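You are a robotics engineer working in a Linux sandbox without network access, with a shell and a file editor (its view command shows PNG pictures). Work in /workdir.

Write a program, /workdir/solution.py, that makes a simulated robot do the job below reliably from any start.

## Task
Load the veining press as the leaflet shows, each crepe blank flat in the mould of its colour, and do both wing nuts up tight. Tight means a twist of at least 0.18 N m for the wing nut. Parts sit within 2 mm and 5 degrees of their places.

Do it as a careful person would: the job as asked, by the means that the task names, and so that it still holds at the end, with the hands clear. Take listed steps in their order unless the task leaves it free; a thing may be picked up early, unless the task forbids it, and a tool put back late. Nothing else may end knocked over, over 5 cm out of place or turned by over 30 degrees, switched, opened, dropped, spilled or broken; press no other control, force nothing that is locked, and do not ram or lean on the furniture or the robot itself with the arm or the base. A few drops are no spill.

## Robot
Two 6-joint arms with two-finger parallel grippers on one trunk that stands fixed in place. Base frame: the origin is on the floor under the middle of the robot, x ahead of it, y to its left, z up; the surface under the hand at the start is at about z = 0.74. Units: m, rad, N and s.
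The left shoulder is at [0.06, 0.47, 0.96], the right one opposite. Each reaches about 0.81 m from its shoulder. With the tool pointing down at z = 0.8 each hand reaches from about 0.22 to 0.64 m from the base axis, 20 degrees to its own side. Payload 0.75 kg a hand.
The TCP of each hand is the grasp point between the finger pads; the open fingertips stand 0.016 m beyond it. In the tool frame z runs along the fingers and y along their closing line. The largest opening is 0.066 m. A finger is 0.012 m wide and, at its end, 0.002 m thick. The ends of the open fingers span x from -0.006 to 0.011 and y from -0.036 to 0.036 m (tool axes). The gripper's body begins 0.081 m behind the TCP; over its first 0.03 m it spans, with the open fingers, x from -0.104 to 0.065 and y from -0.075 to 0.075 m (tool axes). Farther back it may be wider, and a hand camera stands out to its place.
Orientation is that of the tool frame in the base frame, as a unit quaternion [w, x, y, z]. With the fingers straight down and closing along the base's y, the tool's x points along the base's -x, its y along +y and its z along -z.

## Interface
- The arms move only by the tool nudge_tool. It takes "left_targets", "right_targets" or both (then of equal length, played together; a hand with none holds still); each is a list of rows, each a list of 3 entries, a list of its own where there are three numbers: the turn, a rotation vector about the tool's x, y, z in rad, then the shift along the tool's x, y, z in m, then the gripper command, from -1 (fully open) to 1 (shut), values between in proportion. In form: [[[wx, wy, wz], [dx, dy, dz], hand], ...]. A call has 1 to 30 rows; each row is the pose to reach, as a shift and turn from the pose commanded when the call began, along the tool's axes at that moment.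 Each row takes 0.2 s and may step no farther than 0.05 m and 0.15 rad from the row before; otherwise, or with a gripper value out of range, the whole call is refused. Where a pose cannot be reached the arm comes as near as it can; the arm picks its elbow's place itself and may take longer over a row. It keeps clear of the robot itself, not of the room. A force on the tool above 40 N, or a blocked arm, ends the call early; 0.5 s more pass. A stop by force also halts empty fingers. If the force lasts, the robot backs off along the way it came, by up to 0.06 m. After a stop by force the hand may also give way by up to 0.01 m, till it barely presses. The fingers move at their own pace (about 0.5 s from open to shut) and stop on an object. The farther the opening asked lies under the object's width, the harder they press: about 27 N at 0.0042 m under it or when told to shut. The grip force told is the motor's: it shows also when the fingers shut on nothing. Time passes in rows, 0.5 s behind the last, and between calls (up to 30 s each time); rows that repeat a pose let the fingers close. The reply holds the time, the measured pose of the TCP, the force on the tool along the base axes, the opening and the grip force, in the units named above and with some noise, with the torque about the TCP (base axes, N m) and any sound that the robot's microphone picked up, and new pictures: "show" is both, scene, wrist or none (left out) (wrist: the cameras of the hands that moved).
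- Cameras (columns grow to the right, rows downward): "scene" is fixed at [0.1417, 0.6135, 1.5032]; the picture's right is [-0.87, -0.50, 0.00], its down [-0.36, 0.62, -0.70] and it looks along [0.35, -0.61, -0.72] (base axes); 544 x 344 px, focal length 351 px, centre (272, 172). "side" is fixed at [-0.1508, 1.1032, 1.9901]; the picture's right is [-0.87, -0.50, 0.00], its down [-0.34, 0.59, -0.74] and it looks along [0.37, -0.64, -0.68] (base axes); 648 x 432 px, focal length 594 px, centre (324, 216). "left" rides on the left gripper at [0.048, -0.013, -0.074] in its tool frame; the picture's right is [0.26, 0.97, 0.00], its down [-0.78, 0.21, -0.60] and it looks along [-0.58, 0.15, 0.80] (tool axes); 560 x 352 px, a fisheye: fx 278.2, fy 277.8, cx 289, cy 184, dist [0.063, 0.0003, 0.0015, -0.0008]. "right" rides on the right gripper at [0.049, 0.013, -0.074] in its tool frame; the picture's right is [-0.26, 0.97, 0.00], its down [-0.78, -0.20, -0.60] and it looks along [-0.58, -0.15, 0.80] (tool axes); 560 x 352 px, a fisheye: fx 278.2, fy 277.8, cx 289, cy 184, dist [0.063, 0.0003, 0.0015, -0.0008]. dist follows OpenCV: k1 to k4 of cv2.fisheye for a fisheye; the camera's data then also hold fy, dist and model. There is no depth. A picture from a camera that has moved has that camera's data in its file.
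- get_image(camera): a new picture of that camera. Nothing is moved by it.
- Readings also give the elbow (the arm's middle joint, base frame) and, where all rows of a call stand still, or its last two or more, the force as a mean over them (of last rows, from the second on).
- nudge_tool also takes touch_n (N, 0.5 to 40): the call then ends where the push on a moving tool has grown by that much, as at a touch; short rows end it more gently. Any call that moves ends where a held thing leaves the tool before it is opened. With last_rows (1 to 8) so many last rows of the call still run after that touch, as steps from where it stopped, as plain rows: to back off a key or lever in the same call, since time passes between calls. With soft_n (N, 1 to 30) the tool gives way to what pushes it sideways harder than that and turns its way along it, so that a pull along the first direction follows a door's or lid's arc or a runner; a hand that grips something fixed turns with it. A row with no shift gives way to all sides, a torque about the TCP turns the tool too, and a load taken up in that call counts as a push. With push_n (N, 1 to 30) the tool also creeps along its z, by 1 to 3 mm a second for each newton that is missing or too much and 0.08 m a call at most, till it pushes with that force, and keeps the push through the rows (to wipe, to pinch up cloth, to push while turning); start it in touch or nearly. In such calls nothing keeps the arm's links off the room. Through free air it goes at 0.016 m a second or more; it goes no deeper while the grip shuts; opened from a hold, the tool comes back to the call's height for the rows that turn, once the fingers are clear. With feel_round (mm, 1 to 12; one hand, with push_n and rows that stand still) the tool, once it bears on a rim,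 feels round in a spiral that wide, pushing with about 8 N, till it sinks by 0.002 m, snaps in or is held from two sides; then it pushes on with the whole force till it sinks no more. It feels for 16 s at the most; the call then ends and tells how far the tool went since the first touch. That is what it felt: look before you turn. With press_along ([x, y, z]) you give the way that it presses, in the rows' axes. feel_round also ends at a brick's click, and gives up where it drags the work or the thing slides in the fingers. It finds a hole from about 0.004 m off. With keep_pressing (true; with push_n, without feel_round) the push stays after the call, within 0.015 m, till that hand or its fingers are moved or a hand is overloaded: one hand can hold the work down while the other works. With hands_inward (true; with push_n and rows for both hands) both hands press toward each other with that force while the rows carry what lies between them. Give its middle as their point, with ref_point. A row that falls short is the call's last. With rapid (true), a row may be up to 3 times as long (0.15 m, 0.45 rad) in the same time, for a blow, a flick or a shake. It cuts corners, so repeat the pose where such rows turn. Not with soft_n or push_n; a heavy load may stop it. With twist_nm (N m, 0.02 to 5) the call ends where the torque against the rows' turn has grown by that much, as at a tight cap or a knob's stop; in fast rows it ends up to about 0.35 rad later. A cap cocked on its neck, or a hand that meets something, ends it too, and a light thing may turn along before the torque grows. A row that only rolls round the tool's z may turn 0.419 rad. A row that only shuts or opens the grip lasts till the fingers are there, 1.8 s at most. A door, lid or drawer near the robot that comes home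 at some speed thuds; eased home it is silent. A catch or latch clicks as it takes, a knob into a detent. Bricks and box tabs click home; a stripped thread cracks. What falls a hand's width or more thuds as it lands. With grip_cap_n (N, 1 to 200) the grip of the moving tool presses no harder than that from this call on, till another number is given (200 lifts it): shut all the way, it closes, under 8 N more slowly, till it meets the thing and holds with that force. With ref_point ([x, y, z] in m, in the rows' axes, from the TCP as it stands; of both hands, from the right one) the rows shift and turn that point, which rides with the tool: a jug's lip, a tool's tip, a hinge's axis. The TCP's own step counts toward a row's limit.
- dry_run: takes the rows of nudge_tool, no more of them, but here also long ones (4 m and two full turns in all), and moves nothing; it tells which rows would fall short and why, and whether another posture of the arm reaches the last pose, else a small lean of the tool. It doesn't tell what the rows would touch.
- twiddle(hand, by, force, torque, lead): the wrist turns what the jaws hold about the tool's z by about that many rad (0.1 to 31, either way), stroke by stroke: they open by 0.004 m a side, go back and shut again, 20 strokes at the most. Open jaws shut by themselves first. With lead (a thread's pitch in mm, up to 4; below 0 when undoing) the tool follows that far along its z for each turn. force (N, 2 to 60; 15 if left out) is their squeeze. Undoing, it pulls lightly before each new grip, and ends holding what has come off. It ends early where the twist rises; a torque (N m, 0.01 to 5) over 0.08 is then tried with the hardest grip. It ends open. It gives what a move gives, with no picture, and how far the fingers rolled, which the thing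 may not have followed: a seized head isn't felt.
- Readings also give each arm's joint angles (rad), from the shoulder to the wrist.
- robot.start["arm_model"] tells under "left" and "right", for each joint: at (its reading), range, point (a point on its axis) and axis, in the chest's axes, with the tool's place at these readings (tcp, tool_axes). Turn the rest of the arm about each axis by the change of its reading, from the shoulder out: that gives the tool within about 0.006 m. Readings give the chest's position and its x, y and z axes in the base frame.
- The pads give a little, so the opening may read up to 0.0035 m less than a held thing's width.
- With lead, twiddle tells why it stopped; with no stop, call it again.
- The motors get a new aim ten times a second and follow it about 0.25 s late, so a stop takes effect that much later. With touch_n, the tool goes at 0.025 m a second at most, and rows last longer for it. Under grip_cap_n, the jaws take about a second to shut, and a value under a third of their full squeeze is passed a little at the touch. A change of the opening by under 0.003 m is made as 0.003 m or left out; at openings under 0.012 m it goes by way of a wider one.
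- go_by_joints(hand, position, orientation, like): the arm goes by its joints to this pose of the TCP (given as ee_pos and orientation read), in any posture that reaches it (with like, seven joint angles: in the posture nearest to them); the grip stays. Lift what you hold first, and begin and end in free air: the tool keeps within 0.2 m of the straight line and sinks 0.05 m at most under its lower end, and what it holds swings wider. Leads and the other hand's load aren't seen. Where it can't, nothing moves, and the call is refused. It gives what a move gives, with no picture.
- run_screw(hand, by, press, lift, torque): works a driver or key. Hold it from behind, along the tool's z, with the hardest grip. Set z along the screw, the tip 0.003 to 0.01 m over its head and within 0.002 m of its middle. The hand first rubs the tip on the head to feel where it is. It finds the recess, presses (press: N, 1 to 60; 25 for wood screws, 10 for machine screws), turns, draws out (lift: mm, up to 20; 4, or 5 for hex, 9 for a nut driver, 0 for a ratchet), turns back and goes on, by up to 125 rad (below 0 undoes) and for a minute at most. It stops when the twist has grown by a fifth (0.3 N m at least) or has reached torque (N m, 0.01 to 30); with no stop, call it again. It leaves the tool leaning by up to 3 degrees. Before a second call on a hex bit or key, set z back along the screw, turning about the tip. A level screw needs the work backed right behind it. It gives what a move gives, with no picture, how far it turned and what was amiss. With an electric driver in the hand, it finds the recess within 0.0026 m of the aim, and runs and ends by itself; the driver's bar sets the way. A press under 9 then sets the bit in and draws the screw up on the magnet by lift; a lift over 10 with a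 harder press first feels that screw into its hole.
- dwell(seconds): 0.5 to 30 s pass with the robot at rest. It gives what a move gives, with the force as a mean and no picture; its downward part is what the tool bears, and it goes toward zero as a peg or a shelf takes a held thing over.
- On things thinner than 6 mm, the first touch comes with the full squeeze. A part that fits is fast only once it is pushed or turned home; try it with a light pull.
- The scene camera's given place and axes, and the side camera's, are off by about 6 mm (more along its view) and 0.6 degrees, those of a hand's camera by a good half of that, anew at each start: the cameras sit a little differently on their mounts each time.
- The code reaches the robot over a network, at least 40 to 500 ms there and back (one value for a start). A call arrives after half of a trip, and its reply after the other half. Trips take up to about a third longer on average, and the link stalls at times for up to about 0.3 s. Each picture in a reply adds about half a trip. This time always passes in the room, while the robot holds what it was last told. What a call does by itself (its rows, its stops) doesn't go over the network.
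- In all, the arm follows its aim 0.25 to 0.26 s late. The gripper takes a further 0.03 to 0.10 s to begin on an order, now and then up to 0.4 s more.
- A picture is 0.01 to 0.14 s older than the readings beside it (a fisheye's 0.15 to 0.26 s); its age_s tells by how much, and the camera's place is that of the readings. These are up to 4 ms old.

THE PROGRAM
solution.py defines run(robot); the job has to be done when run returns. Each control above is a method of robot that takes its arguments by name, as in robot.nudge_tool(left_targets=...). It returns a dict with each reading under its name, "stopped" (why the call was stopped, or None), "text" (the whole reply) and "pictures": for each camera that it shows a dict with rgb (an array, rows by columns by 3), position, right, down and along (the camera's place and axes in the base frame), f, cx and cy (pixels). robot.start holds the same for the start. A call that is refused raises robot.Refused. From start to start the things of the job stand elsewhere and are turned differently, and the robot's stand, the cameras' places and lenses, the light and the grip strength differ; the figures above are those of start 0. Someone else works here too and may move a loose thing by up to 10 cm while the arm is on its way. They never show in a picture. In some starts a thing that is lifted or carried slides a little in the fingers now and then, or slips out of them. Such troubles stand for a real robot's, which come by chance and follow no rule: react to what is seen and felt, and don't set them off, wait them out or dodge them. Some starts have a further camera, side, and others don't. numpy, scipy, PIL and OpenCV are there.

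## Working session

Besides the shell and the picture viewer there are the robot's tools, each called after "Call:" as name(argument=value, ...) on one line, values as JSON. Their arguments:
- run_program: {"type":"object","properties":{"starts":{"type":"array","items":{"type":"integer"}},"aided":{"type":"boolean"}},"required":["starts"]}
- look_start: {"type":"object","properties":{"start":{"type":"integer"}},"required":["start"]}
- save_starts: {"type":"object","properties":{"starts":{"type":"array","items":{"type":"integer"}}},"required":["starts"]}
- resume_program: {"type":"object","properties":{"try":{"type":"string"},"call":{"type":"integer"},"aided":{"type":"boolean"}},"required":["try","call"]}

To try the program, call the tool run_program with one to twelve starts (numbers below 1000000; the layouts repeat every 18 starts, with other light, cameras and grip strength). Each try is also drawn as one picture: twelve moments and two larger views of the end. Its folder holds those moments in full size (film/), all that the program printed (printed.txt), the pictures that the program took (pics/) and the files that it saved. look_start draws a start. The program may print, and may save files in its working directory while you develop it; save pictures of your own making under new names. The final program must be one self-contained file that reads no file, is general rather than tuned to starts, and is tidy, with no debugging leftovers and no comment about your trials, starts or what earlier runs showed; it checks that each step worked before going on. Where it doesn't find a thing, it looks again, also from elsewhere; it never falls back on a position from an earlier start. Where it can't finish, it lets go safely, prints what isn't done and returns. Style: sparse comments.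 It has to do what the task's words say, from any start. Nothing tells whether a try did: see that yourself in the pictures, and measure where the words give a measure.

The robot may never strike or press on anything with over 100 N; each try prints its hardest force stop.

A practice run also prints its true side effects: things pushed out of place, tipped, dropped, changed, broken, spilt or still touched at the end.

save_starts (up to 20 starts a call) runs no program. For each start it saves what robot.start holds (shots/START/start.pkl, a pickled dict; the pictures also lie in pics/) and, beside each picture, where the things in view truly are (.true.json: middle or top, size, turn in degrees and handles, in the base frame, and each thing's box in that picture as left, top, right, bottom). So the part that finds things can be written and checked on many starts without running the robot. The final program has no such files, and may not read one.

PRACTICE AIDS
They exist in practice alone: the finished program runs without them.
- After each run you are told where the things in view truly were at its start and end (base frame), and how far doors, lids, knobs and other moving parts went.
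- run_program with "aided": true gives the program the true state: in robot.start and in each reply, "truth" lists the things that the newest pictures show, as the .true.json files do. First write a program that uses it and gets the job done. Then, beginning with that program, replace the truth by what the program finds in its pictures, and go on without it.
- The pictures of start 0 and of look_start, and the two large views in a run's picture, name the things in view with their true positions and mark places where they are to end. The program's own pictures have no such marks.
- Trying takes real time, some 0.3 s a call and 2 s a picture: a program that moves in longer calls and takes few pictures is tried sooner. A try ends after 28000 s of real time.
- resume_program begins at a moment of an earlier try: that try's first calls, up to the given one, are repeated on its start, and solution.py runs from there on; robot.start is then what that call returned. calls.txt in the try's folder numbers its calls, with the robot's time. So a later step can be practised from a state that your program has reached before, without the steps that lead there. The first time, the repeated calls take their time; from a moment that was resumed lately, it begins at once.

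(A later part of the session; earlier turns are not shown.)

```bash
cd /workdir; cat src/p3_vision.py
```

```text
# ---------------------------------------------------------------- pictures

# Redness and yellowness beyond the table's, from log ratios of the channels: lowest and highest of each.
COLOURS = {
    "green": ((-1.0, -0.38), (-0.15, 0.7)),
    "pink": ((0.12, 0.6), (-0.75, -0.22)),
    "blue": ((-0.6, -0.2), (-0.8, -0.3)),
    "lime": ((-3.0, -0.7), (0.9, 6.0)),
    "magenta": ((0.8, 5.0), (-2.5, -0.45)),
    "orange": ((0.02, 0.17), (-0.12, 0.45)),
    "pale": ((-0.1, -0.022), (-0.17, 0.07)),
    "steel": ((-0.2, 0.05), (-0.55, -0.17)),
    "brass": ((-0.8, 0.2), (0.36, 6.0)),
    "gleam": ((-0.4, -0.11), (-0.12, 0.6)),
}
SHINY = ("steel", "brass")


def sample(image, pixels):
    shape, row = pixels.shape[:-1], pixels.reshape(-1, 2).astype(np.float32)
    grid = np.pad(row, ((0, -len(row) % 512), (0, 0))).reshape(-1, 512, 2)
    values = cv2.remap(image, grid[..., 0], grid[..., 1], cv2.INTER_LINEAR, borderMode=cv2.BORDER_CONSTANT)
    return values.reshape((-1,) + image.shape[2:])[:len(row)].reshape(shape + image.shape[2:])


def camera_of(picture):
    u, _, v = np.linalg.svd(np.array([picture["right"], picture["down"], picture["along"]], float).T)
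    return frame(picture["position"], u @ v)


class View:
    """A picture from a hand camera. Its place follows the arm's calibration."""

    def __init__(self, picture, arm):
        self.arm, self.q = arm, arm.q.copy()
        self.focal = np.array([picture["f"], picture.get("fy", picture["f"])])
        self.centre = np.array([picture["cx"], picture["cy"]], float)
        self.bend = np.array(picture["dist"], float)
        rgb = np.asarray(picture["rgb"], np.float32)
        logs = np.log(cv2.GaussianBlur(rgb, (0, 0), 1.0) + 4)
        tones = np.dstack([logs[..., 0] - logs[..., 1], logs[..., 1] - logs[..., 2], logs.max(2)])
        if arm.table_tones is None:
            wood = (tones[..., 2] > 4.2) & (tones[..., 0] > 0.04) & (tones[..., 1] > 0.15)
            arm.table_tones = np.median(tones[wood], 0)
        self.tones = tones - arm.table_tones
        self.tones[..., 0] -= 0.3 * self.tones[..., 1]
        self.clear, self.glaring = self.not_fingers(), rgb[..., :2].min(2) > 235
        red_green, green_blue, brightness = arm.table_tones
        white = np.exp(brightness - np.cumsum([0, red_green - 0.17, green_blue - 0.32]))
        self.image = cv2.GaussianBlur(rgb, (0, 0), 0.7) / white.astype(np.float32)
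        self.tints = 2 * (self.image - self.image.mean(2, keepdims=True))

    def not_fingers(self):
        dark = (self.tones[..., 2] < -0.85).astype(np.uint8)
        _, labels = cv2.connectedComponents(dark)
        thick = cv2.erode((self.tones[..., 2] < -1.2).astype(np.uint8), np.ones((19, 19), np.uint8)) > 0
        fingers = np.isin(labels, np.unique(labels[thick])) & (dark > 0)
        clear = cv2.erode(1 - fingers.astype(np.float32), np.ones((7, 7), np.uint8))
        clear[:3], clear[-3:], clear[:, :3], clear[:, -3:] = 0, 0, 0, 0
        return clear

    def hand(self, errors=None):
        return self.arm.placed(self.q, errors)

    def place(self, errors=None):
        errors = self.arm.errors if errors is None else errors
        return self.hand(errors) @ self.arm.seat @ twist(errors[CAMERA])

    def pixels(self, local, errors=None):
        """Where points, given in the camera's frame, lie in the picture."""
        lens = (self.arm.errors if errors is None else errors)[LENS]
        radius = np.maximum(np.hypot(local[..., 0], local[..., 1]), 1e-9)
        angle = np.minimum(np.arctan2(radius, local[..., 2]), 1.5)
        bent = angle * np.polyval(np.r_[self.bend[::-1], 1], angle ** 2)
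        return self.centre + lens[:2] + self.focal * (1 + lens[2]) * local[..., :2] * (bent / radius)[..., None]

    def project(self, points):
        return self.pixels(apply(inverse(self.place()), points))

    def sight(self, pixel):
        """The direction in which a pixel looks."""
        lens = self.arm.errors[LENS]
        flat_offset = (pixel - self.centre - lens[:2]) / (self.focal * (1 + lens[2])) + 1e-9
        angle = bent = np.linalg.norm(flat_offset)
        for _ in range(6):
            angle = bent / np.polyval(np.r_[self.bend[::-1], 1], angle ** 2)
        return self.place()[:3, :3] @ np.r_[np.sin(angle) * flat_offset / bent, np.cos(angle)]

    def sees(self, points):
        return sample(self.clear, self.project(points)) > 0.99

    def paint(self, points, clear):
        """Marks the part of the picture that some points span as in sight or as hidden."""
        hull = cv2.convexHull(np.round(self.project(points)).astype(np.int32))
        cv2.fillConvexPoly(self.clear, hull, clear)
        cv2.polylines(self.clear, [hull], True, clear, 9)

    def likeness(self, colour):
        """From 0 to 1 for each pixel."""
        result = np.clip((self.tones[..., 2] + 1.3) / 0.3, 0, 1)
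        for channel, (low, high) in enumerate(COLOURS[colour]):
            value, blur = self.tones[..., channel], 0.1 * min(high - low, 1.5)
            result = result * np.clip(np.minimum(value - low, high - value) / (2 * blur) + 0.5, 0, 1)
        return result.astype(np.float32)

    def edges_near(self, edges, pose, reach, image):
        """Finds the picture's edge across each edge point: pixels, normals, and which were seen and found."""
        relative = inverse(self.place()) @ pose
        at = self.pixels(apply(relative, edges[:, :3]))
        along = unit(self.pixels(apply(relative, edges[:, :3] + 1e-4 * edges[:, 3:])) - at + 1e-9)
        across = along[:, ::-1] * [1, -1]
        steps = np.arange(-reach - 1, reach + 1.01, 0.5)
        profile = sum(sample(image, (at + k * along)[:, None] + steps[:, None] * across[:, None]) for k in (-1, 0, 1))
        slope = np.linalg.norm(profile[:, 2:] - profile[:, :-2], axis=2) / 3
        steps, rows = steps[1:-1], np.arange(len(at))
        peak = np.pad((slope[:, 1:-1] >= slope[:, :-2]) & (slope[:, 1:-1] >= slope[:, 2:]), ((0, 0), (1, 1)))
        best = np.argmax((peak * slope * np.exp(-0.5 * (steps / reach) ** 2))[:, 1:-1], 1) + 1
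        before, top, after = (slope[rows, best + k] for k in (-1, 0, 1))
        offset = steps[best] + 0.25 * np.clip((before - after) / np.minimum(before - 2 * top + after, -1e-6), -2, 2)
        found = at + offset[:, None] * across
        seen = (sample(self.clear, at) > 0.99) & (sample(self.clear, found) > 0.99)
        return found, across, seen, seen & peak[rows, best] & (top > 0.02)


# ---------------------------------------------------------------- shapes

STUD_SPACING, STUD_RADIUS, STUD_TIP, STUD_HEIGHT = 0.132, 0.0039, 0.0031, 0.096
BASE, PLATE, POCKET = 0.022, 0.014, 0.004
STUDS = np.array([[STUD_SPACING / 2, 0, 0], [-STUD_SPACING / 2, 0, 0]])


def rim(corners, z, step=0.003):
    """Points and tangents along a closed outline."""
    parts = []
    for start, end in zip(corners, np.roll(corners, -1, 0)):
        count = max(int(np.linalg.norm(end - start) / step), 1)
        points = start + (end - start) * ((np.arange(count) + 0.5) / count)[:, None]
        parts.append(np.c_[points, np.full(count, z), np.tile(unit(end - start), (count, 1)), np.zeros(count)])
    return np.vstack(parts)


def rectangle(length, width):
    return np.array([[1, 1], [-1, 1], [-1, -1], [1, -1]]) * [length / 2, width / 2]


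def circle(radius, x=0.0, count=24):
    angles = np.arange(count) * 2 * np.pi / count
    return np.c_[x + radius * np.cos(angles), radius * np.sin(angles)]


def leaf(length, width):
    """A blank's outline. It lies a little behind the middle of the wire."""
    x = np.linspace(-1, 1, 15)[:-1]
    half = np.c_[x * length / 2, (1 - x ** 2) * width / 2]
    return np.vstack([half, -half]) - [0.0009, 0]


class Shape:
    """A flat-topped thing. Its frame lies in the middle of its underside, with x along it."""

    def __init__(self, name, colour, outline, height, marks=(), period=np.pi):
        self.name, self.colour, self.outline, self.height, self.period = name, colour, outline, height, period
        self.length, self.width = np.ptp(outline, axis=0)
        self.rims = np.vstack([rim(corners, height) for corners in (outline, *marks)])
        grid = np.mgrid[-1:1:25j, -1:1:9j].reshape(2, -1).T * [self.length / 2, self.width / 2] * 0.85
        inside = [cv2.pointPolygonTest((1e3 * outline).astype(np.float32), tuple(1.1e3 * p), False) > 0 for p in grid]
        self.face = np.c_[grid[inside], np.full(sum(inside), height)]
        self.hull = np.vstack([rim(outline, z, 0.01)[:, :3] for z in (0, height)])
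        self.lumps, self.holes = [self.hull], np.array([np.r_[mark.mean(0), 0] for mark in marks])

    def edges(self, eye):
        return self.rims


class Studs:
    """The steel parts of the press's studs over a stack, and the washers on them if there are any."""
    name, colour, period = "studs", "steel", np.pi

    def __init__(self, stack, feet=STUDS, washers=False):
        self.feet, self.stack, self.washers = feet, stack, washers
        self.heights = np.arange(max(stack + 0.005, 0.066), STUD_HEIGHT - 0.003, 0.0007)[:, None]

    def edges(self, eye):
        parts = []
        for stud in self.feet:
            sight = (eye - stud) * [1, 1, 0]
            angle = np.arccos(min(STUD_RADIUS / np.linalg.norm(sight), 1))
            for side in (1, -1):
                foot = stud + STUD_RADIUS * turn(side * angle * Z) @ unit(sight)
                parts.append(np.c_[foot + self.heights * Z, np.tile(Z, (len(self.heights), 1))])
            top = rim(circle(STUD_TIP, stud[0], 32), STUD_HEIGHT)
            parts.append(top[unit(top[:, :2] - stud[:2]) @ unit(sight[:2]) < (0.6 if self.washers else -0.4)])
            if self.washers:
                parts.append(rim(circle(0.012, stud[0], 32), self.stack + 0.003))
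        return np.vstack(parts)


HOLES = [circle(0.0045, x) for x in STUDS[:, 0]]
LEAF_MOULD = Shape("leaf mould", "green", rectangle(0.16, 0.05), PLATE, HOLES)
PETAL_MOULD = Shape("petal mould", "pink", rectangle(0.16, 0.05), PLATE, HOLES)
COVER_MOULD = Shape("cover mould", "blue", rectangle(0.16, 0.05), PLATE, HOLES)
PRESSURE_PLATE = Shape("pressure plate", "orange", rectangle(0.176, 0.052), PLATE, HOLES)
MOULDS = [PETAL_MOULD, LEAF_MOULD, COVER_MOULD]
LEAF_BLANK = Shape("leaf blank", "lime", leaf(0.084, 0.03), 0.0018)
PETAL_BLANK = Shape("petal blank", "magenta", leaf(0.084, 0.03), 0.0018)
WASHERS = [Shape("washer", "steel", circle(0.012, count=40), 0.003, [circle(0.0044)], period=0) for _ in STUDS]
BOARD = Shape("blank board", "pale", rectangle(0.21, 0.27), 0.018)
PRESS = Shape("press base", "orange", rectangle(0.198, 0.088), BASE - 0.0013)

# Stands and pegs on the blank board: x, y, length, width, top.
BOARD_FITTINGS = ([(x, y, size, size, 0.031) for x in (0.06, -0.06) for y, size in ((-0.1, 0.018), (-0.035, 0.007))]
                  + [(0, y, 0.062, 0.013, 0.026) for y in (0.035, 0.1)])
STANDS = np.array([[0, 0.1, 0.026], [0, 0.035, 0.026], [-0.06, -0.1, 0.026], [0.06, -0.1, 0.026]])
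PEGS = np.array([[0.06, -0.035, 0.021], [-0.06, -0.035, 0.021]])
RACK_PARTS = [(0, 0, 0.2, 0.31, 0.018), (0.03, 0, 0.008, 0.3, 0.026), (-0.03, 0, 0.008, 0.3, 0.026)]


# ---------------------------------------------------------------- finding and measuring

def least_squares(misses, start, spread, scale, rounds=3, prior=None):
    """Robust Gauss-Newton; spread tells how far each unknown may be from its prior."""
    x = np.array(start, float)
    prior = x.copy() if prior is None else prior
    for _ in range(rounds):
        miss = misses(x)
        slopes = np.stack([(misses(x + 1e-3 * step) - miss) / 1e-3 for step in np.diag(spread)], 1)
        weights = 1 / (scale ** 2 + miss ** 2) / 4
        normal = slopes.T @ (slopes * weights[:, None]) + np.eye(len(x))
        x -= spread * np.linalg.solve(normal, slopes.T @ (weights * miss) + (x - prior) / spread)
    return x


class Sighting:
    """The edges of one shape as found in one view."""

    def __init__(self, shape, pose, view, reach):
        self.shape, self.view = shape, view
        edges = shape.edges(apply(inverse(pose), view.place()[:3, 3]))
        image = view.tints if isinstance(shape, Studs) and not shape.washers else view.image
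        found, across, seen, good = view.edges_near(edges, pose, reach, image)
        self.points, self.found, self.across = edges[good, :3], found[good], across[good]
        self.seen, self.total = seen.sum(), len(edges)

    def misses(self, relative, errors=None):
        return ((self.view.pixels(apply(relative, self.points), errors) - self.found) * self.across).sum(1)


LEVEL = np.array([0.02, 0.02, 1e-5, 1e-5, 1e-5, 0.2])
NEARLY_LEVEL = np.array([0.02, 0.02, 0.002, 0.015, 0.015, 0.2])
FREE = np.array([0.02, 0.02, 0.02, 0.1, 0.1, 0.2])
TUMBLED = np.repeat([0.005, 0.2], 3)
IN_HAND = np.array([0.01, 0.005, 0.005, 0.05, 0.1, 0.05])


def fit(shape, pose, views, spread=LEVEL, reaches=(10, 6, 3, 2, 1.5), axes=np.eye(3)):
    """Moves the pose till the shape's edges lie on those in the views. The spread is along the axes.

    Returns it with the share of the edges in sight that match, and the share in sight.
    """
    x = np.zeros(6)
    eyes = [inverse(view.place()) for view in views]
    for reach in reaches:
        sightings = [Sighting(shape, nudged(pose, x, axes), view, reach) for view in views]

        def misses(change):
            now = nudged(pose, change, axes)
            return np.concatenate([s.misses(eye @ now) for s, eye in zip(sightings, eyes)])

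        x = least_squares(misses, x, spread, 0.15 * reach, 2, np.zeros(6))
    seen = sum(s.seen for s in sightings)
    return nudged(pose, x, axes), (abs(misses(x)) < 0.8).sum() / max(seen, 10), seen / sum(s.total for s in sightings)


def like(pose, other, shape):
    """The same pose of a symmetric thing, turned to be nearest to another."""
    angle = yaw_of(inverse(pose) @ other)
    return pose @ flat(0, 0, 0, angle - wrap(angle, shape.period) if shape.period else angle)


def coloured(shape, pose, view):
    """How much of the shape's top has its colour, as far as it is in sight."""
    points = apply(pose, shape.face)
    seen = view.sees(points)
    return sample(view.likeness(shape.colour), view.project(points))[seen].sum() / max(seen.sum(), 10)


def held_pose(shape, view, seat):
    """Where a held thing is, also if it has slid or tipped between the pads; None if it isn't seen there."""
    best, middle, axes = (0, None), np.array([0, 0, FINGERTIP - 0.005]), view.hand()[:3, :3]
    if shape.colour in SHINY:
        gap = view.arm.opening / 2 - 0.003
        view.paint(apply(view.hand(), list(itertools.product((-0.025, 0.025), (-gap, gap), (0.005, 0.03)))), 1)
        tipping = 0.01 if shape in NUTS else 1
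        spread = IN_HAND * [1, 1, 0.01, tipping, tipping, 1]
        pose, matched, _ = fit(shape, view.hand() @ seat, [view], spread, (10, 6, 3, 2, 1.5), axes)
        best = matched + 0.15, pose
    spins = (0, 0.3, -0.3, 0.6, -0.6) if shape in NUTS else (0,)
    slides = itertools.product((0, 0.003, 0.007), (0, 0.004, -0.004), (0, 1, -1, 2, -2, 4, -4), spins)
    for down, along, tip, spin in sorted(slides, key=lambda s: abs(np.array(s)) @ [1, 1, 0.002, 0.01])[:100]:
        if best[0] > (0.78 if shape in NUTS else 0.87):
            break
        guess = shifted(turned(seat, np.array([0, tip * 0.004 / shape.length, spin]), middle), (along, 0, down))
        pose, matched, seen = fit(shape, view.hand() @ guess, [view], IN_HAND, (6, 3, 2, 1.5), axes)
        if matched > best[0] and seen > 0.25 and (shape.colour in SHINY or coloured(shape, pose, view) > 0.5):
            best = matched, pose
    return best[1] if best[0] > 0.6 else None


def candidates(shape, view, near, radius, count=3):
    """Level poses within a radius of a point where the view shows a patch of the shape's size and colour."""
    cell = shape.length / 60 + 0.0004
    rim_width = max(0.008, 3 * cell)
    half = int((np.hypot(shape.length, shape.width) / 2 + rim_width) / cell) + 1
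    steps = np.arange(-int(radius / cell) - half, int(radius / cell) + half + 1) * cell
    grid = np.dstack([*np.meshgrid(near[0] + steps, near[1] + steps), np.full((len(steps),) * 2, near[2])])
    pixels = view.project(grid + shape.height / 2 * Z)
    votes = (2 * sample(view.likeness(shape.colour), pixels) - 1) * (sample(view.clear, pixels) > 0.99)
    scores, yaws = [], np.arange(0, shape.period + 1e-6, np.pi / 40)
    for yaw in yaws:
        inside = np.zeros((2 * half + 1,) * 2, np.uint8)
        corners = shape.outline @ turn(yaw * Z)[:2, :2].T / cell + half
        cv2.fillPoly(inside, [np.round(16 * corners).astype(np.int32)], 1, shift=4)
        around = (cv2.distanceTransform(1 - inside, cv2.DIST_L2, 3) <= rim_width / cell) - inside
        kernel = inside / inside.sum() - 0.6 * around / around.sum()
        scores.append(cv2.filter2D(votes.astype(np.float32), -1, kernel.astype(np.float32), borderType=cv2.BORDER_CONSTANT))
    best, which = np.max(scores, 0), np.argmax(scores, 0)
    best[(np.linalg.norm(grid - near, axis=2) > radius) | (best < cv2.dilate(best, np.ones((9, 9), np.uint8)))] = -1
    poses = []
    for _ in range(count):
        spot = np.unravel_index(np.argmax(best), best.shape)
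        if best[spot] < 0.5:
            break
        poses.append(flat(*grid[spot], yaws[which[spot]]))
        best[np.linalg.norm(grid - grid[spot], axis=2) < 0.6 * shape.width] = -1
    return poses


def detect(shape, view, near, radius, spread=NEARLY_LEVEL):
    """Poses of the shape in one view, the most certain first."""
    results = []
    for guess in candidates(shape, view, near, radius):
        away = unit((guess[:3, 3] - view.place()[:3, 3]) * [1, 1, 0])
        best = (0.5, None)
        for shift in (0 * away, away, -away, guess[:3, 0], -guess[:3, 0], guess[:3, 1], -guess[:3, 1]):
            pose, matched, seen = fit(shape, shifted(guess, 0.5 * max(shape.height, 0.004) * shift), [view], spread, (8, 5, 3, 2, 1.5))
            if matched > best[0] and seen > 0.4 and coloured(shape, pose, view) > 0.5:
                best = matched, pose
            if best[0] > 0.85:
                break
        if best[1] is not None:
            results.append((-best[0] - coloured(shape, best[1], view), best[1]))
    return cheapest_first(results)


def pose_in(shape, views, rough, spread=FREE):
    """The pose that several views show about at a rough one; None if there is none."""
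    def better(best, guess):
        pose, matched, seen = fit(shape, guess, views, spread, (6, 3, 2, 1.5))
        good = matched > best[0] and seen > 0.4 and max(coloured(shape, pose, view) for view in views) > 0.5
        return (matched, pose) if good else best

    guesses = [like(pose, rough, shape) for view in views for pose in detect(shape, view, rough[:3, 3], 0.03, spread)[:2]]
    matched, pose = functools.reduce(better, [rough] + guesses, (0.5, None))
    if shape.length > 0.1 and matched < 0.85:
        slid = [(rough if pose is None else pose) @ frame(step * 0.005 * X) for step in (1, -1, 2, -2, 3, -3)]
        matched, pose = functools.reduce(better, slid, (matched, pose))
    return pose


def pose_near(shape, view, rough):
    """The pose of a thing that has at most slid a little from a measured one; None if it isn't there."""
    spread = np.array([0.003, 0.003, 0.001 if shape.length > 0.1 else 1e-5, 0.003, 0.003, 0.03])
    pose, matched, _ = fit(shape, rough, [view], spread, (8, 5, 3, 2, 1.5))
    return pose if matched > 0.45 and (shape.colour in SHINY or coloured(shape, pose, view) > 0.5) else None


def bundle(arm, groups, scale):
    """Fits the arm's errors to groups [pose, sightings] of level things at rest."""
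    size = len(ERROR_SPREAD)

    def level(k, x):
        dx, dy, dyaw = x[size + 3 * k:size + 3 * k + 3]
        return groups[k][0] @ flat(dx, dy, 0, dyaw)

    def misses(x):
        eyes = {view: inverse(view.place(x[:size])) for view in {s.view for _, group in groups for s in group}}
        return np.concatenate([s.misses(eyes[s.view] @ level(k, x), x[:size])
                               for k, (_, group) in enumerate(groups) for s in group])

    spread = np.r_[ERROR_SPREAD, [0.05, 0.05, 0.3] * len(groups)]
    start = np.r_[arm.errors, np.zeros(3 * len(groups))]
    x = least_squares(misses, start, spread, scale, 3, start * (spread < 1e-5))
    for k, pose in enumerate([level(k, x) for k in range(len(groups))]):
        groups[k][0] = pose
    arm.errors = x[:size]


def calibrate(arm, views, things):
    """Calibrates from views of things, given as (shape, rough pose). Returns their poses, or None if they don't agree."""
    groups = []
    for shape, pose in things:
        found = [(view, detect(shape, view, pose[:3, 3], 0.07, NEARLY_LEVEL if arm.groups else FREE)) for view in views]
        group = [Sighting(shape, like(poses[0], pose, shape), view, 1.5) for view, poses in found if poses]
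        groups.append([pose, group])
    if len({s.view for _, group in groups for s in group}) < 0.5 * len(views):
        return None
    before = arm.errors, [pose for pose, _ in arm.groups]
    for scale in (20, 4, 1):
        bundle(arm, arm.groups + groups, scale)
    for reach in (4, 2):
        for (shape, _), group in zip(things, groups):
            parts = [shape, Studs(BASE)] if shape is PRESS else [shape]
            group[1] = [Sighting(part, group[0], view, reach) for part in parts for view in views]
        bundle(arm, arm.groups + groups, 0.15 * reach)
    misses = np.concatenate([s.misses(inverse(s.view.place()) @ pose) for pose, group in groups for s in group])
    arm.typical = np.mean(abs(misses) < 0.8) * len(misses) / sum(s.seen for _, group in groups for s in group)
    if (abs(misses) < 0.8).sum() < 0.6 * sum(s.seen for _, group in groups for s in group):
        arm.errors = before[0]
        for group, pose in zip(arm.groups, before[1]):
            group[0] = pose
        return None
    arm.groups += groups
    for view in views:
        del view.tones, view.image, view.tints
    return [pose for pose, _ in groups]
```

```bash
cd /workdir; cat src/p4_nut.py src/p5_bench.py
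```

```text
# ---------------------------------------------------------------- wing nuts

HUB_RADIUS, HUB_HEIGHT, BORE_RADIUS, WING_THICKNESS = 0.008, 0.012, 0.004, 0.003
WING = np.array([[7, 3.2], [14.3, 6.3], [19.4, 14.7], [18.4, 21], [12.4, 21], [7, 11.3]]) * 1e-3


class Prism:
    """A convex outline drawn out from one height to another, placed by a pose."""

    def __init__(self, outline, low, high, pose):
        sides = unit(np.roll(outline, -1, 0) - outline)
        normals = np.r_[np.c_[sides[:, 1], -sides[:, 0], 0 * sides[:, 0]], [-Z, Z]]
        count = len(outline)
        self.limits = np.r_[(normals[:count, :2] * outline).sum(1), -low, high]
        edges, faces = [], []
        for k in range(count):
            for start, end, pair in ((np.r_[outline[k - 1], low], np.r_[outline[k], low], ((k - 1) % count, count)),
                                     (np.r_[outline[k - 1], high], np.r_[outline[k], high], ((k - 1) % count, count + 1)),
                                     (np.r_[outline[k], low], np.r_[outline[k], high], ((k - 1) % count, k))):
                steps = max(int(np.linalg.norm(end - start) / 0.001), 1)
                for part in (np.arange(steps) + 0.5) / steps:
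                    edges.append(np.r_[apply(pose, start + part * (end - start)), pose[:3, :3] @ unit(end - start)])
                    faces.append(pair)
        self.edges, self.faces = np.array(edges), np.array(faces)
        self.normals = normals @ pose[:3, :3].T
        self.limits += self.normals @ pose[:3, 3]

    def silhouette(self, eye):
        facing = self.normals @ eye > self.limits
        return self.edges[facing[self.faces[:, 0]] != facing[self.faces[:, 1]]]

    def crossed(self, eye, points):
        """How far along the lines of sight they enter the prism, as a share of the way to the points; inf if not."""
        rates = (points - eye) @ self.normals.T + 1e-12
        shares = (self.limits + 0.0002 - self.normals @ eye) / rates
        enter, leave = np.where(rates < 0, shares, -np.inf).max(1), np.where(rates > 0, shares, np.inf).min(1)
        return np.where(enter < leave, enter, np.inf)


class Nut:
    """A wing nut. Its frame lies in the middle of its seat, with x along the wings."""
    name, colour, period = "wing nut", "brass", np.pi
    length, width, height = 0.039, 2 * HUB_RADIUS, 0.021
    holes, middle = np.zeros((1, 3)), np.array([0, 0, 0.009])

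    def __init__(self):
        wings = [flat(0, 0, 0, yaw) @ frame(axes=turn(np.pi / 2 * X)) for yaw in (0, np.pi)]
        self.parts = [Prism(circle(HUB_RADIUS, count=32), 0, HUB_HEIGHT, np.eye(4))]
        self.parts += [Prism(WING, -WING_THICKNESS / 2, WING_THICKNESS / 2, pose) for pose in wings]
        self.lumps = [part.edges[:, :3] for part in self.parts]
        self.hull = np.vstack([lump[::4] for lump in self.lumps])
        inner = [apply(pose, np.c_[WING.mean(0) + share * (WING - WING.mean(0)), np.zeros(6)]) for pose in wings for share in (0.4, 0.8)]
        self.face = np.vstack(inner + [np.c_[circle(0.0068, count=8), np.full(8, z)] for z in (0.001, HUB_HEIGHT - 0.001)])

    def edges(self, eye):
        """The outline as seen from a point, and the rims of the hub's face."""
        found = []
        for part in self.parts:
            edges = part.silhouette(eye)
            free = np.all([np.isinf(other.crossed(eye, edges[:, :3])) for other in self.parts if other is not part], 0)
            found.append(edges[free])
        if abs(unit(eye - self.middle)[2]) > 0.4:
            bore, outer = (rim(circle(radius, count=32), HUB_HEIGHT * (eye[2] > 0)) for radius in (BORE_RADIUS, HUB_RADIUS))
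            rims = np.vstack([bore, outer[outer[:, :2] @ eye[:2] > 0]])
            found.append(rims[np.all([wing.crossed(eye, rims[:, :3]) > 1 for wing in self.parts[1:]], 0)])
        return np.vstack(found)


NUTS = [Nut() for _ in STUDS]
NUT = NUTS[0]


@functools.lru_cache(4)
def brassiness(view):
    return np.maximum(view.likeness("brass"), view.likeness("gleam") * (view.tones[..., 2] > 0.05))


def off_brass(view):
    """For each pixel, how far it is from any that may show brass."""
    possible = (brassiness(view) > 0.3) | (view.clear < 0.5) | view.glaring
    return cv2.distanceTransform((~possible).astype(np.uint8), cv2.DIST_L2, 3)


def brass_spots(views, height):
    """Points about at a height where the views agree on a patch of brass of a nut's size, the most certain first."""
    rays = []
    for view in views:
        mask = ((brassiness(view) > 0.6) & (view.clear > 0.5)).astype(np.uint8)
        mask = cv2.morphologyEx(mask, cv2.MORPH_OPEN, np.ones((3, 3), np.uint8))
        mask = cv2.morphologyEx(mask, cv2.MORPH_CLOSE, np.ones((7, 7), np.uint8))
        _, labels, stats, centres = cv2.connectedComponentsWithStats(mask)
        depth = cv2.distanceTransform(mask, cv2.DIST_L2, 3)
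        for k in range(1, len(centres)):
            eye, sight = view.place()[:3, 3], view.sight(centres[k])
            scale, patch = (height - eye[2]) / min(sight[2], -0.3) / view.focal[0], labels == k
            sized = max(stats[k, 2:4]) * scale < 0.06 and depth[patch].max() * scale > 0.0035 and stats[k, 4] * scale ** 2 > 1e-4
            redness, yellowness, _ = view.tones[patch].T
            if sight[2] < -0.3 and sized and -0.31 < np.median(redness) < 0.02 and np.percentile(yellowness, 80) > 0.55:
                rays.append((eye, sight))
    spots = []
    while rays:
        eyes, sights = np.array(rays).transpose(1, 0, 2)
        points = eyes + sights * ((height - eyes[:, 2]) / sights[:, 2])[:, None]
        gaps = np.linalg.norm(np.cross(points[:, None] - eyes, sights), axis=2)
        best = np.argmax(np.maximum(0.015 - gaps, 0).sum(1))
        near = gaps[best] < 0.015
        across = np.eye(3) - sights[near, :, None] * sights[near, None]
        spot = np.linalg.solve(across.sum(0) + 0.05 * np.eye(3), np.einsum("kij,kj->i", across, eyes[near]) + 0.05 * points[best])
        if near.sum() > max(0.5 * sum(view.sees(spot) for view in views), min(len(views) - 1, 1)) and spot[0] < 0.75:
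            spots.append(spot)
        rays = [ray for ray, gap in zip(rays, gaps[best]) if gap > 0.022]
    return spots


def overlap(pose, view):
    """How well a nut's silhouette and the brass about it agree in a view."""
    brass = (brassiness(view) > 0.5) * view.clear
    drawn = np.zeros(brass.shape, np.uint8)
    for lump in NUT.lumps:
        cv2.fillConvexPoly(drawn, cv2.convexHull(np.round(16 * view.project(apply(pose, lump))).astype(np.int32)), 1, shift=4)
    inner, around = cv2.erode(drawn, np.ones((3, 3), np.uint8)) * view.clear, (cv2.dilate(drawn, np.ones((21, 21), np.uint8)) - drawn)
    return (inner * np.maximum(brass, view.glaring)).sum() / max(inner.sum() + (around * brass).sum(), 100)


def best_nut(views, guesses, freedom, count):
    """Fits those of some poses that lie best on the brass in the views. Returns the best fit's merit and pose."""
    maps, eyes = [off_brass(view) for view in views], [inverse(view.place()) for view in views]

    def strays(points):
        return np.concatenate([sample(m, v.pixels(apply(e, points))) for m, v, e in zip(maps, views, eyes)], -1)

    best = (0, None)
    misfit = (np.minimum(strays(np.array([apply(guess, NUT.face) for guess in guesses])), 10) ** 2).mean(1)
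    for k in np.argsort(misfit)[:count]:
        spread, axes = freedom(guesses[k])
        change = least_squares(lambda x: strays(apply(nudged(guesses[k], x, axes), NUT.hull)), np.zeros(6), spread, 2, 6)
        for guess in (guesses[k], nudged(guesses[k], change, axes)):
            pose, matched, seen = fit(NUT, guess, views, spread, (5, 3, 2, 1.5, 1.5), axes)
            merit = (matched + np.mean([overlap(pose, view) for view in views])) / 2
            if merit > best[0] and seen > 0.5:
                best = merit, pose
    return best


def upright_nut(views, rough):
    """The pose of an upright nut within 2 cm of a rough one, and about as high; None if there is none."""
    steps = np.linspace(-0.02, 0.02, 15)
    guesses = [rough @ flat(x, y, 0, yaw) for x, y, yaw in itertools.product(steps, steps, np.arange(16) * np.pi / 16)]
    merit, pose = best_nut(views, guesses, lambda _: (np.array([0.005, 0.005, 0.005, 1e-5, 1e-5, 0.2]), np.eye(3)), 10)
    return pose if merit > 0.55 else None


def nut_near(view, rough):
    """The pose of a nut that has at most slid a little from a rough one; None if there is none."""
    spread, axes = nut_freedom(rough)
    shifts = [(0, 0), *circle(0.002, count=6), *circle(0.0045, count=12)]
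    fits = [fit(NUT, shifted(rough, (x, y, 0)), [view], spread * [1, 1, 0.01, 1, 1, 1], (6, 4, 3, 2, 1.5), axes) for x, y in shifts]
    pose, matched, _ = max(fits, key=lambda result: result[1])
    return pose if matched > 0.45 and overlap(pose, view) > 0.3 else None


def nut_freedom(pose):
    """How a nut at rest may be off a pose: the spread and its axes."""
    lying = abs(pose[2, 2]) < 0.05
    axes = turn(np.arctan2(pose[1, 2], pose[0, 2]) * Z)
    return np.array([0.005, 0.005, 0.0003, 0.1 if lying else 1e-4, 1e-4, 0.2]), axes


RESTING = [np.eye(3), turn(2.13 * X)] + [turn(np.pi / 2 * X) @ turn(roll * Z) for roll in (-0.32, 0, 0.32)]


def nut_pose(views, spot, floors):
    """The pose of the nut that several views show about at a point, over one of some floors; None if there is none."""
    sight = sum(unit(view.place()[:3, 3] - spot) for view in views)

    def at(height, axes):
        return frame(spot + sight * (height - spot[2]) / sight[2] - axes @ NUT.middle, axes)

    resting = [at(floor - ((NUT.hull - NUT.middle) @ axes[2]).min(), turn(yaw * Z) @ axes)
               for floor in floors for axes in RESTING for yaw in np.arange(32) * np.pi / 16]
    merit, pose = best_nut(views, resting, nut_freedom, 14)
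    if merit < 0.82:
        tumbled = [at(spot[2], axes) for axes in Rotation.random(1500, random_state=0).as_matrix()]
        other_merit, other = best_nut(views, tumbled, lambda _: (TUMBLED, np.eye(3)), 14)
        if other_merit - 0.05 > merit:
            merit, pose = other_merit - 0.05, other
    return pose if merit > 0.62 else None

# ---------------------------------------------------------------- getting about

def hand_points(opening):
    """Points on the outside of the hand, in the tool frame."""
    points = [(x, side * (opening / 2 + y), FINGERTIP - back)
              for back in np.r_[0:0.03:0.005, 0.03:0.1:0.012] for side in (1, -1)
              for x in np.linspace(-0.006 - 0.1 * back, 0.006 + 0.2 * back, 3) for y in (0, 0.002 + 0.41 * back)]
    body = np.mgrid[-0.104:0.065:13j, -0.075:0.075:11j, -0.081:-0.081:1j].reshape(3, -1).T
    sides = [rim(rectangle(0.169, 0.15) - [0.0195, 0], z, 0.025)[:, :3] for z in (-0.11, -0.14)]
    camera = [(0.048 + 0.78 * up, y, -0.074 + 0.6 * up) for up in (-0.016, 0, 0.016) for y in np.linspace(-0.03, 0.03, 7)]
    return np.vstack([points, body, camera, *sides])


def block(pose, length, width, height):
    return inverse(pose), np.array([length / 2, width / 2, height])


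def block_of(shape, pose):
    level = flat(*pose[:3, 3], yaw_of(pose))
    points = apply(inverse(level) @ pose, shape.hull)
    low, high = points.min(0), points.max(0)
    return block(level @ frame((low + high) * [0.5, 0.5, 0]), *(high - low)[:2], high[2])


FIXTURES = ([block(flat(0, 0, TABLE, 0), 0.37, 2.0, 0.105)] + [block(flat(0.06, y, TABLE, 0), 0.2, 0.2, 0.3) for y in (0.47, -0.47)]
            + [block(flat(0.5, y, TABLE, 0), 1.0, 0.2, 1.0) for y in (0.78, -0.78)])
TABLE_EDGE = 0.16
CLUTTER = [block(flat(0.6, y, TABLE, 0), 0.36, 0.3, 0.075) for y in (0.62, -0.62)]
RACK_SIDE, BOARD_SIDE, MIDDLE = np.array([[0.53, 0.3, TABLE + 0.026], [0.58, -0.28, TABLE], [0.55, 0.0, TABLE]])
LEAFLET_FOOT, LEAFLET_NORMAL = np.array([0.74, 0, TABLE]), unit(np.array([-0.81, 0, 0.58]))


def distances(points, blocks):
    """For each point, how far it is from the nearest block; less than zero inside one."""
    frames, sizes = map(np.array, zip(*blocks))
    local = points @ frames[:, :3, :3].transpose(0, 2, 1) + frames[:, None, :3, 3]
    local[..., :2] = abs(local[..., :2])
    beyond = local - sizes[:, None]
    return (np.linalg.norm(np.maximum(beyond, 0), axis=2) + np.minimum(beyond.max(2), 0)).min(0)


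def clearance(points, blocks):
    """The least distance from some blocks, the leaflet and the table."""
    return min((points[:, 2] - TABLE).min(), ((points - LEAFLET_FOOT) @ LEAFLET_NORMAL).min(), distances(points, blocks).min())


class Bench:
    """The two arms and what is known about the things on the table."""

    def __init__(self, robot):
        self.arms = self.left, self.right = Arm(robot, "left"), Arm(robot, "right")
        self.parked = set()
        self.press = self.board = self.rack = None
        self.loose = {}
        self.stack, self.top, self.bare, self.washered = BASE, None, [0, 1], []
        self.random = np.random.default_rng(0)

    def blocks(self, without=None):
        blocks = list(FIXTURES)
        if self.press is not None and without is not PRESS:
            blocks += [block(self.press, 0.2, 0.09, BASE), block(self.press, 0.176, 0.052, self.stack)]
            blocks += [block(self.press @ frame(stud), *((0.012, 0.012, STUD_HEIGHT) if k in self.bare else (0.04, 0.04, 0.109)))
                       for k, stud in enumerate(STUDS)]
        if self.board is not None and without is not BOARD:
            blocks.append(block(self.board, BOARD.length, BOARD.width, BOARD.height))
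            blocks += [block(self.board @ frame((x, y, 0)), *size) for x, y, *size in BOARD_FITTINGS]
        if self.rack is not None:
            blocks += [block(self.rack @ frame((x, y, 0)), *size) for x, y, *size in RACK_PARTS]
        return blocks + [block_of(shape, pose) for shape, pose in self.loose.items() if shape is not without]

    def floors(self, point):
        """The heights of the surfaces about under a point."""
        under = [(into, size) for into, size in self.blocks() if np.all(abs(apply(into, point)[:2]) < size[:2] + 0.015)]
        return {TABLE} | {round(size[2] - into[2, 3], 4) for into, size in under if size[:2].min() > 0.022}

    def outside(self, arm):
        points = hand_points(max(arm.opening, arm.width))
        return points if arm.held is None else np.vstack([points, apply(arm.held[1], arm.held[0].hull)])

    def other(self, arm):
        return self.left if arm is self.right else self.right

    def take_turn(self, arm):
        """Gets the other arm out of the way."""
        if self.other(arm) not in self.parked:
            self.park(self.other(arm))
        self.parked.discard(arm)

    def park(self, arm):
        self.move(arm, frame((0.33, 0.41 * arm.sign, 1.0), pointing(0)))
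        self.parked.add(arm)

    def travel(self, arm, pose):
        self.take_turn(arm)
        self.move(arm, pose)

    def move(self, arm, pose):
        """Goes to a pose, no higher over things than needed."""
        points, blocks, start = self.outside(arm), self.blocks(), arm.target
        margin = min(0.02, *(clearance(apply(end, points), blocks) - 0.002 for end in (start, pose)))
        for height in min(start[2, 3], pose[2, 3]) + np.arange(0, 0.26, 0.02):
            first, second = (self.raised(arm, end, height) for end in (start, pose))
            across = list(np.linspace(arm.joints(first), arm.joints(second), 25))
            if all(clearance(apply(arm.placed(q), points), blocks) > margin for q in across):
                break
        if not arm.run_through(arm.between(start, first) + across + arm.between(second, pose)):
            arm.resync()
            raise Trouble(f"the {arm.side} arm was stopped on its way")

    @staticmethod
    def raised(arm, pose, height):
        pose = shifted(pose, max(height - pose[2, 3], 0) * Z)
        wrist = pose[:3, 3] - HAND * pose[:3, 2] - apply(arm.mount(arm.errors), arm.shoulder)
        spare = np.sqrt(max(STRETCH ** 2 - wrist[2] ** 2, 0)) / np.hypot(*wrist[:2])
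        return shifted(pose, min(spare - 1, 0) * wrist * [1, 1, 0])

    # ------------------------------------------------------------ looking

    def viewpoints(self, arm, points, ranges, lean=0.3, count=60):
        """Random poses from which the hand camera has the points in sight, the best first."""
        if arm.view is None:
            self.snap(arm)
        middle, blocks, outside = points.mean(0), CLUTTER + self.blocks(), self.outside(arm)
        radial = np.arctan2(*(middle - arm.shoulder)[1::-1])
        camera, found = arm.seat @ twist(arm.errors[CAMERA]), []
        for _ in range(40 * count):
            yaw, pitch, slope, ahead, aside = self.random.uniform(-1, 1, 5)
            axes = pointing(radial + 2.2 * yaw, lean * pitch, lean * slope)
            wide = 0.25 if arm.held is None else 0.9
            sight = unit(np.array([-0.35 - 0.35 * ahead, wide * aside + 0.08 * arm.sign, 1]))
            pose = frame(middle - axes @ (camera[:3, 3] + self.random.uniform(*ranges) * sight), axes)
            if not arm.reaches(pose, 0.04) or arm.held is not None and (pose @ arm.held[1])[0, 3] < TABLE_EDGE + 0.12:
                continue
            share = np.mean(sample(arm.view.clear, arm.view.pixels(apply(inverse(pose @ camera), points))) > 0.99)
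            hand = apply(pose, outside)
            if share > 0.6 and hand[:, 2].min() > TABLE + 0.055 and clearance(hand, blocks) > 0.02:
                lines = points[::len(points) // 12 + 1] + np.arange(0.008, 0.05, 0.008)[:, None, None] * -(axes @ sight)
                hidden = (distances(lines.reshape(-1, 3), blocks[:len(blocks) - len(self.loose)]) < 0).reshape(len(lines), -1).any(0)
                found.append((share - hidden.mean(), pose))
                if len(found) == count:
                    break
        return sorted(found, key=lambda item: -item[0])

    def peer(self, arm, pose):
        self.travel(arm, pose)
        return self.snap(arm)

    @staticmethod
    def snap(arm, closely=False):
        """Takes a picture, and from it how a held thing sits in the fingers."""
        view = arm.look()
        if arm.held is not None:
            shape, seat = arm.held
            pose = held_pose(shape, view, seat) if arm.opening > arm.pinched - 0.004 else None
            if pose is not None:
                arm.held = shape, inverse(view.hand()) @ pose
            elif closely or arm.opening < arm.pinched - 0.004:
                raise Trouble(f"the {shape.name} is not in the fingers as it was")
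            for part in shape.lumps:
                view.paint(apply(view.hand() @ arm.held[1], part), 0)
        return view

    def views_of(self, arm, points, ranges, count=2):
        """Pictures of some points from different sides, with little travel."""
        middle, views = points.mean(0), []
        for lean, farther in ((0.3, 0), (0.6, 0), (0.9, 0), (0.6, 0.04), (0.9, 0.1)):
            options = self.viewpoints(arm, points, (ranges[0], ranges[1] + farther), lean)
            if len(options) > 15:
                break
        if not options:
            raise NotFound(f"the {arm.side} camera can't get a view")
        for _ in range(count):
            def merit(option):
                share, pose = option
                sight = unit((pose @ arm.seat)[:3, 3] - middle)
                apart_by = min([np.linalg.norm(sight - unit(v.place()[:3, 3] - middle)) for v in views] + [0.7])
                return 2 * share + 1.5 * apart_by + 0.5 * sight[2] - 0.1 * abs(arm.joints(pose) - arm.goal).max()
            views.append(self.peer(arm, max(options, key=merit)[1]))
        return views

    def close_views(self, arm, shape, pose, count=2):
        size = max(shape.length, shape.width)
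        return self.views_of(arm, apply(pose, shape.rims[::5, :3]), (0.12 + 0.3 * size, 0.15 + 0.6 * size), count)

    def nut_views(self, arm, middle):
        return self.views_of(arm, middle + np.c_[circle(0.02, count=11), np.full(11, -0.004)], (0.12, 0.17), 3)

    def measure(self, arm, shape, pose, spread=FREE):
        """The pose of a thing, from near by; None if it isn't about there."""
        with contextlib.suppress(NotFound):
            if shape not in NUTS:
                return pose_in(shape, self.close_views(arm, shape, pose), pose, spread)
            middle = apply(pose, NUT.middle)
            views = self.nut_views(arm, middle)
            spots = [spot for spot in brass_spots(views, middle[2]) if np.linalg.norm(spot - middle) < 0.035]
            for spot in sorted(spots, key=lambda spot: np.linalg.norm(spot - middle)) or [middle]:
                pose = nut_pose(views, spot, self.floors(spot))
                if pose is not None:
                    return pose
        return None

    def survey(self, arm, near):
        """Yields pictures of a place, then of all the table that the arm can see."""
        spots = [near[:2], near[:2]] + [(x, y * arm.sign) for x, y in ((0.55, 0.3), (0.58, 0.05), (0.35, 0.0), (0.33, 0.3), (0.55, 0.48))] * 2
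        for x, y in spots:
            patch = np.c_[circle(0.1, count=12) + [x, y], np.full(12, BOARD_TOP)]
            with contextlib.suppress(NotFound):
                yield from self.views_of(arm, patch, (0.27, 0.36), 1)

    def sightings(self, shape, view, height, spread):
        """Yields rough poses of what may be a thing in a picture from farther off."""
        heights = [height]
        if spread is FREE:
            heights = [TABLE + 0.009] + [z for z in (height, TABLE + self.stack) if z > TABLE + 0.021]
        x, y, _ = apply(view.place(), (0, -0.05, 0.27))
        for z in heights:
            if shape in NUTS:
                poses = [frame(spot - NUT.middle) for spot in brass_spots([view], z + NUT.middle[2])]
            else:
                poses = detect(shape, view, np.array([x, y, z]), 0.25, spread)
            yield from (pose for pose in poses if z != TABLE + self.stack or apart(pose, self.press)[0] < 0.13)

    def mistaken(self, shape, pose, reach=0.015):
        """Whether a pose is off the work area, or that of the thing's twin."""
        others = [p for s, p in self.loose.items() if s.name == shape.name and s is not shape]
        if self.press is not None:
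            taken = self.washered if shape in WASHERS else [k for k in (0, 1) if k not in self.bare] if shape in NUTS else []
            others += [self.press @ frame(STUDS[k] + self.stack * Z) for k in taken]
        x, y, _ = pose[:3, 3]
        return not (TABLE_EDGE < x < 0.76 and abs(y) < 0.6) or any(apart(pose, other)[0] < reach for other in others)

    def find(self, arm, shape, last, spread=FREE):
        """Looks for a thing about its last pose, then farther and farther away, and measures it."""
        tried = []
        for view in self.survey(arm, last[:3, 3]):
            for guess in self.sightings(shape, view, last[2, 3], spread):
                if not self.mistaken(shape, guess, 0.025) and sum(apart(guess, other)[0] < 0.02 for other in tried) < 2:
                    tried.append(guess)
                    pose = self.measure(arm, shape, like(guess, last, shape), spread)
                    if pose is not None and not self.mistaken(shape, pose):
                        return pose
        raise NotFound(f"the {shape.name} was not found")

    def locate(self, arm, shape):
        """Measures a loose thing. If it isn't where it was, this arm looks for it, then the other one."""
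        last = self.loose.get(shape, frame(RACK_SIDE if arm is self.left else BOARD_SIDE))
        for seeker in (arm, self.other(arm)):
            with contextlib.suppress(NotFound):
                pose = self.measure(seeker, shape, last) if shape in self.loose else None
                if pose is None or self.mistaken(shape, pose):
                    pose = self.find(seeker, shape, last)
                self.loose[shape] = pose
                return pose
        raise NotFound(f"the {shape.name} was not found")

    def calibrate(self, arm, shapes, near, count=11):
        """Views things that lie level at a known height from many postures. Returns their poses."""
        for view in self.survey(arm, near):
            things = [(shape, flat(*poses[0][:2, 3], near[2], yaw_of(poses[0]))) for shape in shapes
                      for poses in [detect(shape, view, near, 0.25, FREE)] if poses]
            if len(things) < len(shapes):
                continue
            points = np.vstack([apply(pose, shape.rims[::7, :3]) for shape, pose in things])
            size = np.linalg.norm(points - points.mean(0), axis=1).max()
            options = [pose for _, pose in self.viewpoints(arm, points, (0.08 + size, 0.19 + size), 0.5, 120)[:80]]
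            if len(options) < count:
                continue
            joints = np.array([arm.joints(pose) for pose in options]) * [1, 1, 1, 1, 1, 0.5]
            chosen = [0]
            while len(chosen) < count:
                chosen.append(np.argmax(np.linalg.norm(joints[:, None] - joints[chosen], axis=2).min(1)))
            views = [self.peer(arm, options[k]) for k in sorted(chosen, key=lambda k: joints[k, 5])]
            poses = calibrate(arm, views, things)
            if poses is not None:
                return poses
        raise Trouble(f"the {arm.side} camera could not be calibrated")
```

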